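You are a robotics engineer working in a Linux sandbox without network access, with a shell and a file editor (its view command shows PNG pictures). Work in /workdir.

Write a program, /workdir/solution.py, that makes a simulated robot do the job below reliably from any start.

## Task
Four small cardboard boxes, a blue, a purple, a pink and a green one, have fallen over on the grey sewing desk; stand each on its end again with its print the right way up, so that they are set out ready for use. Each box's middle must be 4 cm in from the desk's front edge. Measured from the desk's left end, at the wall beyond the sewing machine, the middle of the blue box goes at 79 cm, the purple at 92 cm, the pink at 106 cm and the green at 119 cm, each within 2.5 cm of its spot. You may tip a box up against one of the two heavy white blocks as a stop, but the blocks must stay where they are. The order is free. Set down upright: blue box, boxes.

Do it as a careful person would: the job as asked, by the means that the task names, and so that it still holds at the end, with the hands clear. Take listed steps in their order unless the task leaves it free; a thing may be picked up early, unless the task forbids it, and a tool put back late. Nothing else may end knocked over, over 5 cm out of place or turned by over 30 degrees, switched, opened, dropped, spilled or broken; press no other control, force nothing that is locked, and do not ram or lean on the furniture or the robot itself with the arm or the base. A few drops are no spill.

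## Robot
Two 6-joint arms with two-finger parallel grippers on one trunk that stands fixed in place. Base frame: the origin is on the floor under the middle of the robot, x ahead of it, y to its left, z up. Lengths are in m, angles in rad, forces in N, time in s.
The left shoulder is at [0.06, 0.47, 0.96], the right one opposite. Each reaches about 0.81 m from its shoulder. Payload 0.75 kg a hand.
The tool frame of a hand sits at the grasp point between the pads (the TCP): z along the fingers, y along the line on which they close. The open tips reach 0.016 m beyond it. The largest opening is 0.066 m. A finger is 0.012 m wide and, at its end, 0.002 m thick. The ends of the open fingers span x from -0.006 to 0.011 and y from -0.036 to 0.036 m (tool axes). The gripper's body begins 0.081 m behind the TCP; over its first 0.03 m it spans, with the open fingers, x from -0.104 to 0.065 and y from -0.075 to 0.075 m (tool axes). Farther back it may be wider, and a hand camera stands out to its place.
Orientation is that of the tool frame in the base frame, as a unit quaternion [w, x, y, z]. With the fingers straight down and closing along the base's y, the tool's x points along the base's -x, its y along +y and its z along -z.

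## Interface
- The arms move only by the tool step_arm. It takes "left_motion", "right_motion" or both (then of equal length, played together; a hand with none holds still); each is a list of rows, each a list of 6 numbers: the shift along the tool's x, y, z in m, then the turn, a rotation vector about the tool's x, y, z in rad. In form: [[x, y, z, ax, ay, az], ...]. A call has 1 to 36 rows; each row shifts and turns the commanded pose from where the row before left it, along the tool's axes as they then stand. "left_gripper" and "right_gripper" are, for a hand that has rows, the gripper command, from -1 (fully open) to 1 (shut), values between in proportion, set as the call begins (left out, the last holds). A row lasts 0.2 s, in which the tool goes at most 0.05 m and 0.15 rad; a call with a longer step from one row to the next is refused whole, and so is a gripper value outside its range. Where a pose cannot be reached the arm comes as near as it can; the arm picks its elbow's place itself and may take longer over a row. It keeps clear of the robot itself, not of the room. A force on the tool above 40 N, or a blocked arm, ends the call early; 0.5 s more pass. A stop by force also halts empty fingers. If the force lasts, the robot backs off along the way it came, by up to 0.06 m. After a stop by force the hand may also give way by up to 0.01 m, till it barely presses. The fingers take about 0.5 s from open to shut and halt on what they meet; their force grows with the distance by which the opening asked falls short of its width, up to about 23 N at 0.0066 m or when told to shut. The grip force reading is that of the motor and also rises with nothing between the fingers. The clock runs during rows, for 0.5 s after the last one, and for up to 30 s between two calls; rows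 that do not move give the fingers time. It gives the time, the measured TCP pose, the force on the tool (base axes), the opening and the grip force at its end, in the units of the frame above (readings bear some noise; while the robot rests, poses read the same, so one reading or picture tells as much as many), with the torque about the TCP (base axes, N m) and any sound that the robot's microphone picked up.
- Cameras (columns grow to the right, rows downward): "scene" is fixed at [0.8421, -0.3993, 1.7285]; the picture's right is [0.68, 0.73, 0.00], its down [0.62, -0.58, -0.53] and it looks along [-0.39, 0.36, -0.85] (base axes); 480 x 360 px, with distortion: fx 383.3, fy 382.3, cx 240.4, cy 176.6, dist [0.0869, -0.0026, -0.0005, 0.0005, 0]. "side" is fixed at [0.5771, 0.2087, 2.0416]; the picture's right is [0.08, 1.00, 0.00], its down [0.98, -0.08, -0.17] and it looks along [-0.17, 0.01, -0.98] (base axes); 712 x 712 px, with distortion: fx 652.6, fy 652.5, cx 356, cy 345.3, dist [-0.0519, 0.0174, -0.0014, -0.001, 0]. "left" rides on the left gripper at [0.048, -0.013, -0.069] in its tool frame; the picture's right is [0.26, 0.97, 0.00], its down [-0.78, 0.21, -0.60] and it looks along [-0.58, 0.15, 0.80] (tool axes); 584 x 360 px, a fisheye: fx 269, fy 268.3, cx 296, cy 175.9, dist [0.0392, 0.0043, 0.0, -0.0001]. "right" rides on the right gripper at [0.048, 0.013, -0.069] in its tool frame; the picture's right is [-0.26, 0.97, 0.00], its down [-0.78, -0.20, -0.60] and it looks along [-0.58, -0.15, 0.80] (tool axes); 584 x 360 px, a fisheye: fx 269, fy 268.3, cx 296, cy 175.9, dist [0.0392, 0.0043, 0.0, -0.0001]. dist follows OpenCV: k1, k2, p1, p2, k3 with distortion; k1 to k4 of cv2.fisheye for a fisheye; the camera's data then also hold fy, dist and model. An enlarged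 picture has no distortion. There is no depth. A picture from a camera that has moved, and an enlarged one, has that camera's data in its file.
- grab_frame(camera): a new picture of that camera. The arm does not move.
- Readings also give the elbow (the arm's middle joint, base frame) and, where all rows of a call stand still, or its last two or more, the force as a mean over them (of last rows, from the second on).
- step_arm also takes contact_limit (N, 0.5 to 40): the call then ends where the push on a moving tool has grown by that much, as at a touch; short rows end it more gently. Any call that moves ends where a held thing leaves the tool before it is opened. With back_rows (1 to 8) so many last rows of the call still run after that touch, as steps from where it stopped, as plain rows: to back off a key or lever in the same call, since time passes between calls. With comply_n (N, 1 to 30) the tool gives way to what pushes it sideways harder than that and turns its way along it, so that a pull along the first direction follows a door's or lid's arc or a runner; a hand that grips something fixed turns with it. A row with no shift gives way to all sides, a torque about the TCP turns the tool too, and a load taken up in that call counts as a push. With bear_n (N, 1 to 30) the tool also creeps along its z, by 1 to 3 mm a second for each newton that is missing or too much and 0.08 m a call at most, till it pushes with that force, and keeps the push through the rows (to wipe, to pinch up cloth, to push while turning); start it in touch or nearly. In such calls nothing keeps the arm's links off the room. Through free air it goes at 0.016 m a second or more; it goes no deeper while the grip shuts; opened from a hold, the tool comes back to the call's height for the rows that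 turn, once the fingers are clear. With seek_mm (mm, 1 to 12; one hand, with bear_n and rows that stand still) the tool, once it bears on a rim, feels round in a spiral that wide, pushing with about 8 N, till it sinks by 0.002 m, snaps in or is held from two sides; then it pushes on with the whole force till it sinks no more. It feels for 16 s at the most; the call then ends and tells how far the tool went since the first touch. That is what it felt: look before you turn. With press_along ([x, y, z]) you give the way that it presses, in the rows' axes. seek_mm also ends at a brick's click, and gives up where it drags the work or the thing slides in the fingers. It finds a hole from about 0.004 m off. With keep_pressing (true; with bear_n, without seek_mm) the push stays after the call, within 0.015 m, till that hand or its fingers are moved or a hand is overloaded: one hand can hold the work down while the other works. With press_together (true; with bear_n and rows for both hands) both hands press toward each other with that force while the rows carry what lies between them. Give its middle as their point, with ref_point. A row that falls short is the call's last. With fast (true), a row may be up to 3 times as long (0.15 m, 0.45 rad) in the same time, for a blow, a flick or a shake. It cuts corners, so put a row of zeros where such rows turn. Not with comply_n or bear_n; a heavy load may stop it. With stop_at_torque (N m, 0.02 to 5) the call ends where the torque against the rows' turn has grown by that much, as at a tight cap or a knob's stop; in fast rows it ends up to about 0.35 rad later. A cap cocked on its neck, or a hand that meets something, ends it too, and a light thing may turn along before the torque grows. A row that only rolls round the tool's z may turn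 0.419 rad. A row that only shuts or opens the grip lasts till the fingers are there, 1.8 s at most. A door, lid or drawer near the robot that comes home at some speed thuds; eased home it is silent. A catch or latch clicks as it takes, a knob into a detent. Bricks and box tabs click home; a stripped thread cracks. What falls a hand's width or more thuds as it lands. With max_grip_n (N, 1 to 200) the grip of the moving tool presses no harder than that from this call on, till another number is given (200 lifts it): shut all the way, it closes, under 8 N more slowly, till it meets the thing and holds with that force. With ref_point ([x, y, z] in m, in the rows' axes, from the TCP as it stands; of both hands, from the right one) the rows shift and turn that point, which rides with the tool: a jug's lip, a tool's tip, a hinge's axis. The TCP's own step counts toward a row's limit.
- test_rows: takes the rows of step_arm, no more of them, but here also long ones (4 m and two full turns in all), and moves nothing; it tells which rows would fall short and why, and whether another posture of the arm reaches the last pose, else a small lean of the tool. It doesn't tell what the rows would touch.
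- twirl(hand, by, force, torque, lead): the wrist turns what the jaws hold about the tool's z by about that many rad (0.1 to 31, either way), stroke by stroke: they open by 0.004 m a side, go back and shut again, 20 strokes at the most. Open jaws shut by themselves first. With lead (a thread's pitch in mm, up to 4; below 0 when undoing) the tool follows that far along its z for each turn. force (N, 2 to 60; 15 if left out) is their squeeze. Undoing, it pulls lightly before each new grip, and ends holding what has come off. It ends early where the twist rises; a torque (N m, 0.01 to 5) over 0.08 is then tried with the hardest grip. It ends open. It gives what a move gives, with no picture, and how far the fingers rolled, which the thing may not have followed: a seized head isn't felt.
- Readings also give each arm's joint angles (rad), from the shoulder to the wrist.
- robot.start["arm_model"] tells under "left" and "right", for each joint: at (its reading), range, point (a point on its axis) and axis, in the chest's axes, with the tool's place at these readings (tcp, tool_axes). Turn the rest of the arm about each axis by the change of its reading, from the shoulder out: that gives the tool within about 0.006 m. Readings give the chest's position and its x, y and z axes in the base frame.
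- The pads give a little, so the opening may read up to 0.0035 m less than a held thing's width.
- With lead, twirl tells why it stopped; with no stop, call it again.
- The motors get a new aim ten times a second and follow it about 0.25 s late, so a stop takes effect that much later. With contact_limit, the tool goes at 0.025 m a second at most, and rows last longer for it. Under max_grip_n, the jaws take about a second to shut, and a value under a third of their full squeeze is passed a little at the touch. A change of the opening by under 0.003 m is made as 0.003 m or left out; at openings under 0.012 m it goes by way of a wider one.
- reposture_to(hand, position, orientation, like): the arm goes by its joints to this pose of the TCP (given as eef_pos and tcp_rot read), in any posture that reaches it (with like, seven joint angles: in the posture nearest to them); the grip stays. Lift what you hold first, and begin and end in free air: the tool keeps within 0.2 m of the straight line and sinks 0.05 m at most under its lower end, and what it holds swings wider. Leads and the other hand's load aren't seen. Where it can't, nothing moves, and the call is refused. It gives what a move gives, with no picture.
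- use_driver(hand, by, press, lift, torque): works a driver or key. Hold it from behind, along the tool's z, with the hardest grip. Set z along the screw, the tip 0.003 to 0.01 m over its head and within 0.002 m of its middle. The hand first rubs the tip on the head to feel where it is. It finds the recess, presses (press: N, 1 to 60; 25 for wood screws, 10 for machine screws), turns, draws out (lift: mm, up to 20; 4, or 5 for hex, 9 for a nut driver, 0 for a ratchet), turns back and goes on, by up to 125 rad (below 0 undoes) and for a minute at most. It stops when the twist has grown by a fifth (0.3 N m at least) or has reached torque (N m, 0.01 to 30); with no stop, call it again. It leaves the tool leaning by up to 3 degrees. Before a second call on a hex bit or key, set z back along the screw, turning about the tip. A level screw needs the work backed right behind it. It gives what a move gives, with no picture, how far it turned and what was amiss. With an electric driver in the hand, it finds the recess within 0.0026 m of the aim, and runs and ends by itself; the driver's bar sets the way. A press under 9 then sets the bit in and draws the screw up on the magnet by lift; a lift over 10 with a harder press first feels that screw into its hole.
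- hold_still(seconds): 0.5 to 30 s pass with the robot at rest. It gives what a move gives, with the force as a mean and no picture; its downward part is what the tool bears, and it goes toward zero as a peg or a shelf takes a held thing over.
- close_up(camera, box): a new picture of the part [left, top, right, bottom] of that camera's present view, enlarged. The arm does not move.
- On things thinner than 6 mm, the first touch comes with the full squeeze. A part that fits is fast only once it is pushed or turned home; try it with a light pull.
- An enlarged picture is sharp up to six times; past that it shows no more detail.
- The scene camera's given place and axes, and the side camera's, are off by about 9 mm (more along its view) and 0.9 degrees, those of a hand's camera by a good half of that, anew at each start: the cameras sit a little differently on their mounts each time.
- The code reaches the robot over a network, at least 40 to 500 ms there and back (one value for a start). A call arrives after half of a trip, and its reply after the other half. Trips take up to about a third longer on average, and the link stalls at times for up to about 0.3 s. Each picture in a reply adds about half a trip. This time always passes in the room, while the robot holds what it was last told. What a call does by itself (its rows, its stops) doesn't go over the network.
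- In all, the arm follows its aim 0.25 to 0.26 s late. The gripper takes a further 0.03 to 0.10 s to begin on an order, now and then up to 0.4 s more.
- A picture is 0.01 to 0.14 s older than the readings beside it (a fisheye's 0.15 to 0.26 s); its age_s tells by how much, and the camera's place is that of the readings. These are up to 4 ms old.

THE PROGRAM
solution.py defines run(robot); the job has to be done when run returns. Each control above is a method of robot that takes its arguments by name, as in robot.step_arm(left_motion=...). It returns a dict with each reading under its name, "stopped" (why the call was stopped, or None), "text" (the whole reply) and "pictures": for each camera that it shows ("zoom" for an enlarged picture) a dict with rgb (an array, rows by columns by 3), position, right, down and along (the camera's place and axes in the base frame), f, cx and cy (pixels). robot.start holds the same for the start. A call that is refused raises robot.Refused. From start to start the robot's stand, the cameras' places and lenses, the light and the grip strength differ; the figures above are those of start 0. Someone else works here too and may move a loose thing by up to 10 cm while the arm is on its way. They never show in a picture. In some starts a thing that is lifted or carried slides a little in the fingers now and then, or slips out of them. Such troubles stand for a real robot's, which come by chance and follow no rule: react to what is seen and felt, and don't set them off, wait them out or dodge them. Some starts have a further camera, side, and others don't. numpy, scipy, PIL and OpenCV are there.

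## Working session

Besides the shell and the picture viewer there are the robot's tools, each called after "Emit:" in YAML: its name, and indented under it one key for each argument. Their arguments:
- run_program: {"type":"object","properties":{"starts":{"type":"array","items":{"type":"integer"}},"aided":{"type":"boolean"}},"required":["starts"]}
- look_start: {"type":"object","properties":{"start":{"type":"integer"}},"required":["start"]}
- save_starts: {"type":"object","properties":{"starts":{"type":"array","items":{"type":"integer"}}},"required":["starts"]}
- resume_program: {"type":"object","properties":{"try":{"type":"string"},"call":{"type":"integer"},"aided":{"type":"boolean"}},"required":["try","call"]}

Start 0 reads:
clock: 0.0
left_eef_pos: [0.3068, 0.1777, 1.1089]
left_tcp_rot: [-0.004, 0.0, 1.0, 0.004]
left_ft_force: [-0.4, 0.6, 0.4]
left_wrist_torque: [0.02, -0.02, 0.0]
left_opening: 0.0659
left_grasp_force: 0.1
left_joint angles: [0.869, 0.103, 0.0, 1.279, 0.0, 1.772, 0.867]
left_elbow: [0.118, 0.4011, 1.252]
right_eef_pos: [0.2685, -0.1104, 1.0668]
right_tcp_rot: [-0.003, 0.001, 1.0, -0.004]
right_ft_force: [-0.3, -0.3, -0.5]
right_wrist_torque: [0.02, -0.04, 0.04]
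right_opening: 0.0659
right_grasp_force: 0.0
right_joint angles: [1.045, 0.202, 0.0, 1.286, 0.002, 1.663, 1.045]
right_elbow: [0.1201, -0.367, 1.2419]
chest position: [-0.0, -0.0, 0.9602]
chest axes: [[1.0, -0.0002, 0.0], [0.0002, 1.0, 0.0], [0.0, 0.0, 1.0]]
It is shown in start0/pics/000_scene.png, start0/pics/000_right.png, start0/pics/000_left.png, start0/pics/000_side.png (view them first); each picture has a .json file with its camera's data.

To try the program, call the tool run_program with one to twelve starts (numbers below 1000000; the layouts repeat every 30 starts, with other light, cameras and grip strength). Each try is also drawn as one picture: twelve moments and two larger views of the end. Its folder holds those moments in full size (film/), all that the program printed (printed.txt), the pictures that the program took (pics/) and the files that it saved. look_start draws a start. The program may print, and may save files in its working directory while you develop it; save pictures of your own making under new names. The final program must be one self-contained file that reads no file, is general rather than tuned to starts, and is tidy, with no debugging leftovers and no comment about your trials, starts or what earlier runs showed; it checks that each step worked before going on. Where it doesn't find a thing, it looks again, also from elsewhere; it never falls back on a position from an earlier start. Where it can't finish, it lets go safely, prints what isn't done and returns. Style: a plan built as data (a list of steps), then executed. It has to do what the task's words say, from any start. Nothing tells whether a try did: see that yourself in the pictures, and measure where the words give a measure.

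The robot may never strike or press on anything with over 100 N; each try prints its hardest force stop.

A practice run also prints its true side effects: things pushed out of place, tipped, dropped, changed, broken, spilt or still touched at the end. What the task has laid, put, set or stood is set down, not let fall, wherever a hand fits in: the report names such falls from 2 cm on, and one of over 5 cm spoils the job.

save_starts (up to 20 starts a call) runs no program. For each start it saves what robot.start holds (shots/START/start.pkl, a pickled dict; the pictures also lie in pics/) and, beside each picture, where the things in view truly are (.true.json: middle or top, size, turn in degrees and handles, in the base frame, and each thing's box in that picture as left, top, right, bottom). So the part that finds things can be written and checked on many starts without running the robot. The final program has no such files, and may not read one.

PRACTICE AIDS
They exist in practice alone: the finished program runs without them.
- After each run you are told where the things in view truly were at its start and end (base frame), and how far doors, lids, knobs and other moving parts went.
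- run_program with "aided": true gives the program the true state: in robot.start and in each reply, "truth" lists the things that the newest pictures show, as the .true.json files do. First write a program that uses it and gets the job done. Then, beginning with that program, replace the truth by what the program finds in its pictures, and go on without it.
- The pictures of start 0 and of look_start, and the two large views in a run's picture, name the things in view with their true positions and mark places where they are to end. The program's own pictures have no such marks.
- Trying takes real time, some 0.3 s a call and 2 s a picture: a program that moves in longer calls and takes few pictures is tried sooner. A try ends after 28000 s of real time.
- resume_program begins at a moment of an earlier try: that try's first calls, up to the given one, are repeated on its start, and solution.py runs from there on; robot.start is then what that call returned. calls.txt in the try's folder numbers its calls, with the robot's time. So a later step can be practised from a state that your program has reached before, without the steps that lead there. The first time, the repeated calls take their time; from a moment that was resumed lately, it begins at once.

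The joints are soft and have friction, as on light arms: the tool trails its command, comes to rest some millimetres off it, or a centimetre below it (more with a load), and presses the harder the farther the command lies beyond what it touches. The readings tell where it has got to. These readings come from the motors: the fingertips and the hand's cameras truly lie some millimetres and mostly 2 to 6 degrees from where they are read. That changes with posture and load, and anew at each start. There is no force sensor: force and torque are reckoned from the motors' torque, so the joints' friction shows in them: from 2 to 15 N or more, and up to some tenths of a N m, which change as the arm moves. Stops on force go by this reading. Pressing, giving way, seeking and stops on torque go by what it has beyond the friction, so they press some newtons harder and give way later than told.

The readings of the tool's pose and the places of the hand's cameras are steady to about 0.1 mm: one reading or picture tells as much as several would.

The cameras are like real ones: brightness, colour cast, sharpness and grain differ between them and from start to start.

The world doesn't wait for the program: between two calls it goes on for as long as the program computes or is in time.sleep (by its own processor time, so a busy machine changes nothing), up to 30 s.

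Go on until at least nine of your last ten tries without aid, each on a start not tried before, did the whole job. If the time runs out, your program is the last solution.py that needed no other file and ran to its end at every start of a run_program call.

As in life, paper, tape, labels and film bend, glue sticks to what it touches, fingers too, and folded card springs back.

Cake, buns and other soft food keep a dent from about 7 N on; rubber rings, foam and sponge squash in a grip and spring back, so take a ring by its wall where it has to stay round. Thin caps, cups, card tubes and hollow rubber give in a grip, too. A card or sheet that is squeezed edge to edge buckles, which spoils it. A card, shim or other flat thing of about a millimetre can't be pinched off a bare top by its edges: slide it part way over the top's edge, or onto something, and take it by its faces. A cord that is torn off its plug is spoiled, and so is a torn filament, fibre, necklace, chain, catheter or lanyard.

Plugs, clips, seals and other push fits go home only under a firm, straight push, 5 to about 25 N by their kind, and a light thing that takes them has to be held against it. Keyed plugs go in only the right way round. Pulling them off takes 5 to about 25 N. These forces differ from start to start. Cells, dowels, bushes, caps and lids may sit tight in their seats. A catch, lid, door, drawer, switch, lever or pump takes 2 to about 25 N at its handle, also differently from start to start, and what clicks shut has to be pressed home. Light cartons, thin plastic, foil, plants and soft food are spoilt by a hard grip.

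```bash
cd /workdir; ls -laR . | head -50; for f in start0/pics/*.json; do echo $f; cat $f; echo; done; nproc; free -g; python3 -V; pip list 2>/dev/null
```

```text
.:
total 16
drwxr-xr-x  4 agent agent 4096 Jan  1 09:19 .
drwxr-xr-x 22 root  root  4096 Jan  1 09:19 ..
drwxr-xr-x  2 agent agent 4096 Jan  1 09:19 pics
drwxr-xr-x  3 agent agent 4096 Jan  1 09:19 start0

./pics:
total 8
drwxr-xr-x 2 agent agent 4096 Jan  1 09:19 .
drwxr-xr-x 4 agent agent 4096 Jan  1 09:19 ..

./start0:
total 12
drwxr-xr-x 3 agent agent 4096 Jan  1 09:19 .
drwxr-xr-x 4 agent agent 4096 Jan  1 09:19 ..
drwxr-xr-x 2 agent agent 4096 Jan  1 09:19 pics

./start0/pics:
total 1496
drwxr-xr-x 2 agent agent   4096 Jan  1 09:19 .
drwxr-xr-x 3 agent agent   4096 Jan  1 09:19 ..
-rw-r--r-- 1 agent agent    268 Jan  1  1970 000_left.json
-rw-r--r-- 1 agent agent 311499 Jan  1  1970 000_left.png
-rw-r--r-- 1 agent agent    272 Jan  1  1970 000_right.json
-rw-r--r-- 1 agent agent 336908 Jan  1  1970 000_right.png
-rw-r--r-- 1 agent agent    273 Jan  1  1970 000_scene.json
-rw-r--r-- 1 agent agent 228751 Jan  1  1970 000_scene.png
-rw-r--r-- 1 agent agent    275 Jan  1  1970 000_side.json
-rw-r--r-- 1 agent agent 621720 Jan  1  1970 000_side.png
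start0/pics/000_left.json
{"position": [0.2592, 0.1637, 1.1789], "right": [-0.2556, 0.9667, 0.0102], "down": [0.7798, 0.2, 0.5933], "along": [0.5716, 0.1595, -0.8049], "f": 269.0, "cx": 296.0, "cy": 175.9, "fy": 268.3, "dist": [0.0392, 0.0043, 0.0, -0.0001], "model": "fisheye", "age_s": 0.238}
start0/pics/000_right.json
{"position": [0.2211, -0.0967, 1.1363], "right": [0.2567, 0.9665, -0.008], "down": [0.7788, -0.202, 0.5939], "along": [0.5723, -0.1587, -0.8045], "f": 269.0, "cx": 296.0, "cy": 175.9, "fy": 268.3, "dist": [0.0392, 0.0043, 0.0, -0.0001], "model": "fisheye", "age_s": 0.175}
start0/pics/000_scene.json
{"position": [0.8421, -0.3993, 1.7285], "right": [0.6802, 0.733, 0.0], "down": [0.6213, -0.5765, -0.5307], "along": [-0.389, 0.361, -0.8476], "f": 383.3, "cx": 240.4, "cy": 176.6, "fy": 382.3, "dist": [0.0869, -0.0026, -0.0005, 0.0005, 0], "model": "radial", "age_s": 0.04}
start0/pics/000_side.json
{"position": [0.5771, 0.2087, 2.0416], "right": [0.0847, 0.9964, 0.0], "down": [0.9814, -0.0834, -0.1727], "along": [-0.1721, 0.0146, -0.985], "f": 652.6, "cx": 356.0, "cy": 345.3, "fy": 652.5, "dist": [-0.0519, 0.0174, -0.0014, -0.001, 0], "model": "radial", "age_s": 0.039}
2
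               total        used        free      shared  buff/cache   available
Mem:               3           0           3           0           0           3
Swap:              0           0           0
Python 3.13.15
```

View /workdir/start0/pics/000_scene.png

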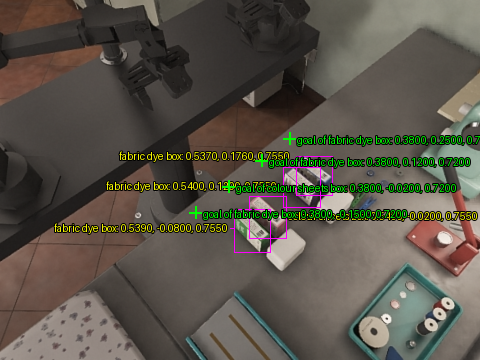

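View /workdir/start0/pics/000_side.png

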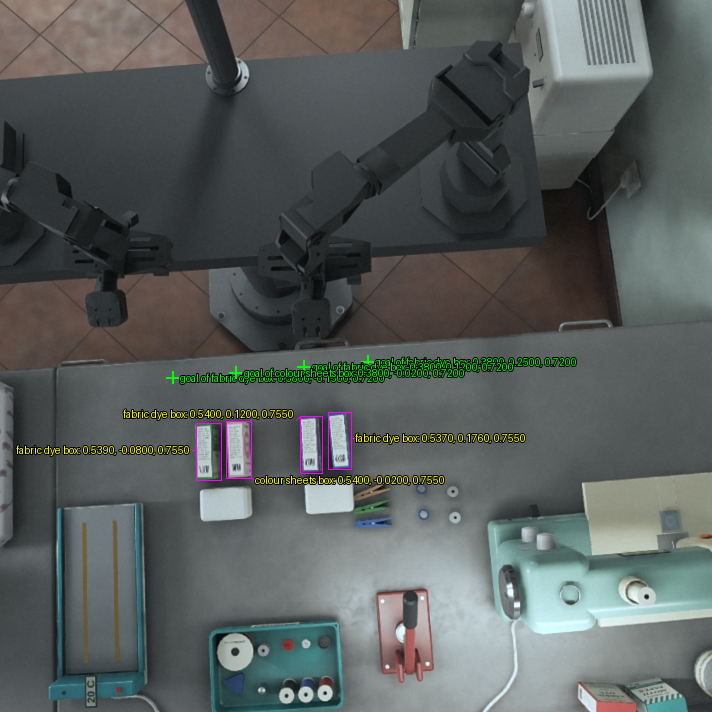

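View /workdir/start0/pics/000_left.png

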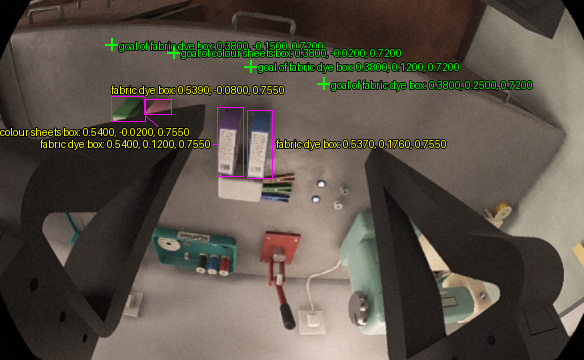

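View /workdir/start0/pics/000_right.png

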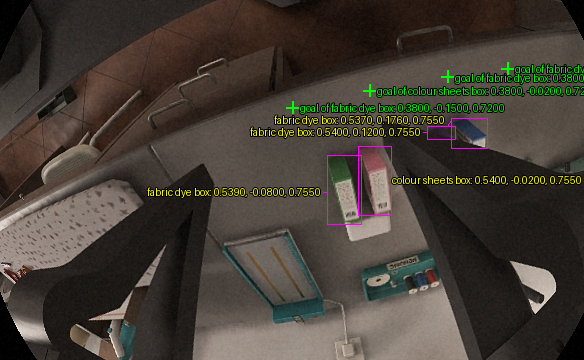

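Emit:
save_starts:
  starts: [0,1,2,3,4,5,6,7,8,9,10,11,12,13,14,15,16,17,18,19]

```text
shots/0: start.pkl, pics/000_scene.true.json, pics/000_right.true.json, pics/000_left.true.json, pics/000_side.true.json
shots/1: start.pkl, pics/000_scene.true.json, pics/000_right.true.json, pics/000_left.true.json, pics/000_side.true.json
shots/2: start.pkl, pics/000_scene.true.json, pics/000_right.true.json, pics/000_left.true.json, pics/000_side.true.json
shots/3: start.pkl, pics/000_scene.true.json, pics/000_right.true.json, pics/000_left.true.json, pics/000_side.true.json
shots/4: start.pkl, pics/000_scene.true.json, pics/000_right.true.json, pics/000_left.true.json, pics/000_side.true.json
shots/5: start.pkl, pics/000_scene.true.json, pics/000_right.true.json, pics/000_left.true.json, pics/000_side.true.json
shots/6: start.pkl, pics/000_scene.true.json, pics/000_right.true.json, pics/000_left.true.json, pics/000_side.true.json
shots/7: start.pkl, pics/000_scene.true.json, pics/000_right.true.json, pics/000_left.true.json, pics/000_side.true.json
shots/8: start.pkl, pics/000_scene.true.json, pics/000_right.true.json, pics/000_left.true.json, pics/000_side.true.json
shots/9: start.pkl, pics/000_scene.true.json, pics/000_right.true.json, pics/000_left.true.json, pics/000_side.true.json
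shots/10: start.pkl, pics/000_scene.true.json, pics/000_right.true.json, pics/000_left.true.json, pics/000_side.true.json
shots/11: start.pkl, pics/000_scene.true.json, pics/000_right.true.json, pics/000_left.true.json, pics/000_side.true.json
shots/12: start.pkl, pics/000_scene.true.json, pics/000_right.true.json, pics/000_left.true.json, pics/000_side.true.json
shots/13: start.pkl, pics/000_scene.true.json, pics/000_right.true.json, pics/000_left.true.json, pics/000_side.true.json
shots/14: start.pkl, pics/000_scene.true.json, pics/000_right.true.json, pics/000_left.true.json, pics/000_side.true.json
shots/15: start.pkl, pics/000_scene.true.json, pics/000_right.true.json, pics/000_left.true.json, pics/000_side.true.json
shots/16: start.pkl, pics/000_scene.true.json, pics/000_right.true.json, pics/000_left.true.json, pics/000_side.true.json
shots/17: start.pkl, pics/000_scene.true.json, pics/000_right.true.json, pics/000_left.true.json, pics/000_side.true.json
shots/18: start.pkl, pics/000_scene.true.json, pics/000_right.true.json, pics/000_left.true.json, pics/000_side.true.json
shots/19: start.pkl, pics/000_scene.true.json, pics/000_right.true.json, pics/000_left.true.json, pics/000_side.true.json
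```

```bash
cd /workdir; ls -R shots | head -40; python3 -c "
import numpy, scipy, cv2, PIL
print(numpy.__version__, scipy.__version__, cv2.__version__, PIL.__version__)
try:
    import matplotlib; print('mpl', matplotlib.__version__)
except Exception as e: print(e)
"
```

```text
shots:
0
1
10
11
12
13
14
15
16
17
18
19
2
3
4
5
6
7
8
9

shots/0:
pics
start.pkl

shots/0/pics:
000_left.json
000_left.png
000_left.true.json
000_right.json
000_right.png
000_right.true.json
000_scene.json
000_scene.png
000_scene.true.json
000_side.json
000_side.png
000_side.true.json

2.3.5 1.16.1 4.12.0 12.3.0
No module named 'matplotlib'
```

Emit:
save_starts:
  starts: [20,21,22,23,24,25,26,27,28,29,30,31,32,33,34,35,36,37,38,39]

```text
shots/20: start.pkl, pics/000_scene.true.json, pics/000_right.true.json, pics/000_left.true.json, pics/000_side.true.json
shots/21: start.pkl, pics/000_scene.true.json, pics/000_right.true.json, pics/000_left.true.json, pics/000_side.true.json
shots/22: start.pkl, pics/000_scene.true.json, pics/000_right.true.json, pics/000_left.true.json, pics/000_side.true.json
shots/23: start.pkl, pics/000_scene.true.json, pics/000_right.true.json, pics/000_left.true.json, pics/000_side.true.json
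shots/24: start.pkl, pics/000_scene.true.json, pics/000_right.true.json, pics/000_left.true.json, pics/000_side.true.json
shots/25: start.pkl, pics/000_scene.true.json, pics/000_right.true.json, pics/000_left.true.json, pics/000_side.true.json
shots/26: start.pkl, pics/000_scene.true.json, pics/000_right.true.json, pics/000_left.true.json, pics/000_side.true.json
shots/27: start.pkl, pics/000_scene.true.json, pics/000_right.true.json, pics/000_left.true.json, pics/000_side.true.json
shots/28: start.pkl, pics/000_scene.true.json, pics/000_right.true.json, pics/000_left.true.json, pics/000_side.true.json
shots/29: start.pkl, pics/000_scene.true.json, pics/000_right.true.json, pics/000_left.true.json, pics/000_side.true.json
shots/30: start.pkl, pics/000_scene.true.json, pics/000_right.true.json, pics/000_left.true.json, pics/000_side.true.json
shots/31: start.pkl, pics/000_scene.true.json, pics/000_right.true.json, pics/000_left.true.json, pics/000_side.true.json
shots/32: start.pkl, pics/000_scene.true.json, pics/000_right.true.json, pics/000_left.true.json, pics/000_side.true.json
shots/33: start.pkl, pics/000_scene.true.json, pics/000_right.true.json, pics/000_left.true.json, pics/000_side.true.json
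shots/34: start.pkl, pics/000_scene.true.json, pics/000_right.true.json, pics/000_left.true.json, pics/000_side.true.json
shots/35: start.pkl, pics/000_scene.true.json, pics/000_right.true.json, pics/000_left.true.json, pics/000_side.true.json
shots/36: start.pkl, pics/000_scene.true.json, pics/000_right.true.json, pics/000_left.true.json, pics/000_side.true.json
shots/37: start.pkl, pics/000_scene.true.json, pics/000_right.true.json, pics/000_left.true.json, pics/000_side.true.json
shots/38: start.pkl, pics/000_scene.true.json, pics/000_right.true.json, pics/000_left.true.json, pics/000_side.true.json
shots/39: start.pkl, pics/000_scene.true.json, pics/000_right.true.json, pics/000_left.true.json, pics/000_side.true.json
```

```bash
cd /workdir; cat shots/0/pics/000_side.true.json; echo; python3 -c "
import pickle, numpy as np
s=pickle.load(open('shots/0/start.pkl','rb'))
for k,v in s.items():
    if k=='pictures':
        for c,p in v.items():
            print(c,{kk:(vv.shape if hasattr(vv,'shape') else vv) for kk,vv in p.items()})
    else: print(k,':',v)
"
```

```text
{"time_s": 0.0, "things": [{"name": "fabric dye box", "centre": [0.537, 0.176, 0.755], "size": [0.07, 0.032, 0.105], "yaw": -88.0, "tilt": 90, "foot_top_z": [0.72, 0.79], "box": [328, 412, 351, 469]}, {"name": "desk front", "top": [0.47, 0.23, 0.72], "size": [1.14, 0.24], "yaw": -90.0}, {"name": "fabric dye box", "centre": [0.539, -0.08, 0.755], "size": [0.07, 0.032, 0.105], "yaw": 88.0, "tilt": 90, "foot_top_z": [0.72, 0.79], "box": [196, 423, 221, 480]}, {"name": "fabric dye box", "centre": [0.54, 0.12, 0.755], "size": [0.07, 0.032, 0.105], "yaw": 159.0, "tilt": 90, "foot_top_z": [0.72, 0.79], "box": [300, 416, 322, 473]}, {"name": "colour sheets box", "centre": [0.54, -0.02, 0.755], "size": [0.07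, 0.032, 0.105], "yaw": -167.0, "tilt": 90, "foot_top_z": [0.72, 0.79], "box": [226, 421, 251, 478]}]}
stopped : None
text : clock: 0.0
left_eef_pos: [0.3068, 0.1777, 1.1089]
left_tcp_rot: [-0.004, 0.0, 1.0, 0.004]
left_ft_force: [-0.4, 0.6, 0.4]
left_wrist_torque: [0.02, -0.02, 0.0]
left_opening: 0.0659
left_grasp_force: 0.1
left_joint angles: [0.869, 0.103, 0.0, 1.279, 0.0, 1.772, 0.867]
left_elbow: [0.118, 0.4011, 1.252]
right_eef_pos: [0.2685, -0.1104, 1.0668]
right_tcp_rot: [-0.003, 0.001, 1.0, -0.004]
right_ft_force: [-0.3, -0.3, -0.5]
right_wrist_torque: [0.02, -0.04, 0.04]
right_opening: 0.0659
right_grasp_force: 0.0
right_joint angles: [1.045, 0.202, 0.0, 1.286, 0.002, 1.663, 1.045]
right_elbow: [0.1201, -0.367, 1.2419]
chest position: [-0.0, -0.0, 0.9602]
chest axes: [[1.0, -0.0002, 0.0], [0.0002, 1.0, 0.0], [0.0, 0.0, 1.0]]
clock : 0.0
left_eef_pos : [0.3068, 0.1777, 1.1089]
left_tcp_rot : [-0.004, 0.0, 1.0, 0.004]
left_ft_force : [-0.4, 0.6, 0.4]
left_wrist_torque : [0.02, -0.02, 0.0]
left_opening : 0.0659
left_grasp_force : 0.1
left_joint angles : [0.869, 0.103, 0.0, 1.279, 0.0, 1.772, 0.867]
left_elbow : [0.118, 0.4011, 1.252]
right_eef_pos : [0.2685, -0.1104, 1.0668]
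right_tcp_rot : [-0.003, 0.001, 1.0, -0.004]
right_ft_force : [-0.3, -0.3, -0.5]
right_wrist_torque : [0.02, -0.04, 0.04]
right_opening : 0.0659
right_grasp_force : 0.0
right_joint angles : [1.045, 0.202, 0.0, 1.286, 0.002, 1.663, 1.045]
right_elbow : [0.1201, -0.367, 1.2419]
chest position : [-0.0, -0.0, 0.9602]
chest axes : [[1.0, -0.0002, 0.0], [0.0002, 1.0, 0.0], [0.0, 0.0, 1.0]]
scene {'position': (3,), 'right': (3,), 'down': (3,), 'along': (3,), 'f': 383.3, 'cx': 240.4, 'cy': 176.6, 'fy': 382.3, 'dist': (5,), 'model': 'radial', 'age_s': 0.04, 'rgb': (360, 480, 3)}
right {'position': (3,), 'right': (3,), 'down': (3,), 'along': (3,), 'f': 269.0, 'cx': 296.0, 'cy': 175.9, 'fy': 268.3, 'dist': (4,), 'model': 'fisheye', 'age_s': 0.175, 'rgb': (360, 584, 3)}
left {'position': (3,), 'right': (3,), 'down': (3,), 'along': (3,), 'f': 269.0, 'cx': 296.0, 'cy': 175.9, 'fy': 268.3, 'dist': (4,), 'model': 'fisheye', 'age_s': 0.238, 'rgb': (360, 584, 3)}
side {'position': (3,), 'right': (3,), 'down': (3,), 'along': (3,), 'f': 652.6, 'cx': 356.0, 'cy': 345.3, 'fy': 652.5, 'dist': (5,), 'model': 'radial', 'age_s': 0.039, 'rgb': (712, 712, 3)}
arm_model : {'left': {'at': [0.86917, 0.10263, 0.0, 1.27863, 0.00087, 1.77151, 0.86813], 'range': [[-3.05433, 3.05433], [-1.81514, 1.22173], [0.0, 0.0], [0.03491, 3.10669], [-3.05433, 3.05433], [-1.8326, 2.19911], [-3.05433, 3.05433]], 'point': [[0.06, 0.47, -0.0481], [0.06, 0.47, 0.0], [0.06, 0.47, 0.0], [0.1181, 0.4013, 0.2923], [0.2448, 0.2513, 0.33], [0.3082, 0.1763, 0.3489], [0.3074, 0.1771, 0.2441]], 'axis': [[0.0, 0.0, -1.0], [0.7638, 0.6454, 0.0], [0.0, 0.0, 0.0], [0.7638, 0.6454, 0.0], [-0.6338, 0.7501, -0.1885], [0.7639, 0.6453, -0.0008], [0.0077, -0.0079, 0.9999]], 'slides': [False, False, False, False, False, False, False], 'tcp':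 [0.3067, 0.1778, 0.1491], 'tool_axes': [[-1.0, 0.0004, 0.0069], [0.0004, 1.0, 0.0079], [-0.0069, 0.0079, -0.9999]]}, 'right': {'at': [1.04475, 0.20263, 0.0, 1.28596, 0.00157, 1.66278, 1.04528], 'range': [[-3.05433, 3.05433], [-1.81514, 1.22173], [0.0, 0.0], [0.03491, 3.10669], [-3.05433, 3.05433], [-1.8326, 2.19911], [-3.05433, 3.05433]], 'point': [[0.06, -0.47, -0.048], [0.06, -0.47, 0.0], [0.06, -0.47, 0.0], [0.1196, -0.3674, 0.2819], [0.2197, -0.195, 0.2983], [0.2697, -0.1088, 0.3065], [0.269, -0.1096, 0.2018]], 'axis': [[0.0, 0.0, 1.0], [-0.8648, 0.502, 0.0], [0.0, 0.0, 0.0], [-0.8648, 0.502, 0.0], [0.5004, 0.8619, 0.0822], [-0.8649, 0.5019, 0.0016], [-0.0063, -0.0077, -1.0]], 'slides': [False, False, False, False, False, False, False], 'tcp': [0.2685, -0.1103, 0.1068], 'tool_axes': [[-1.0, 0.0012, 0.0055], [0.0011, 1.0, -0.0077], [-0.0055, -0.0077, -1.0]]}}
```

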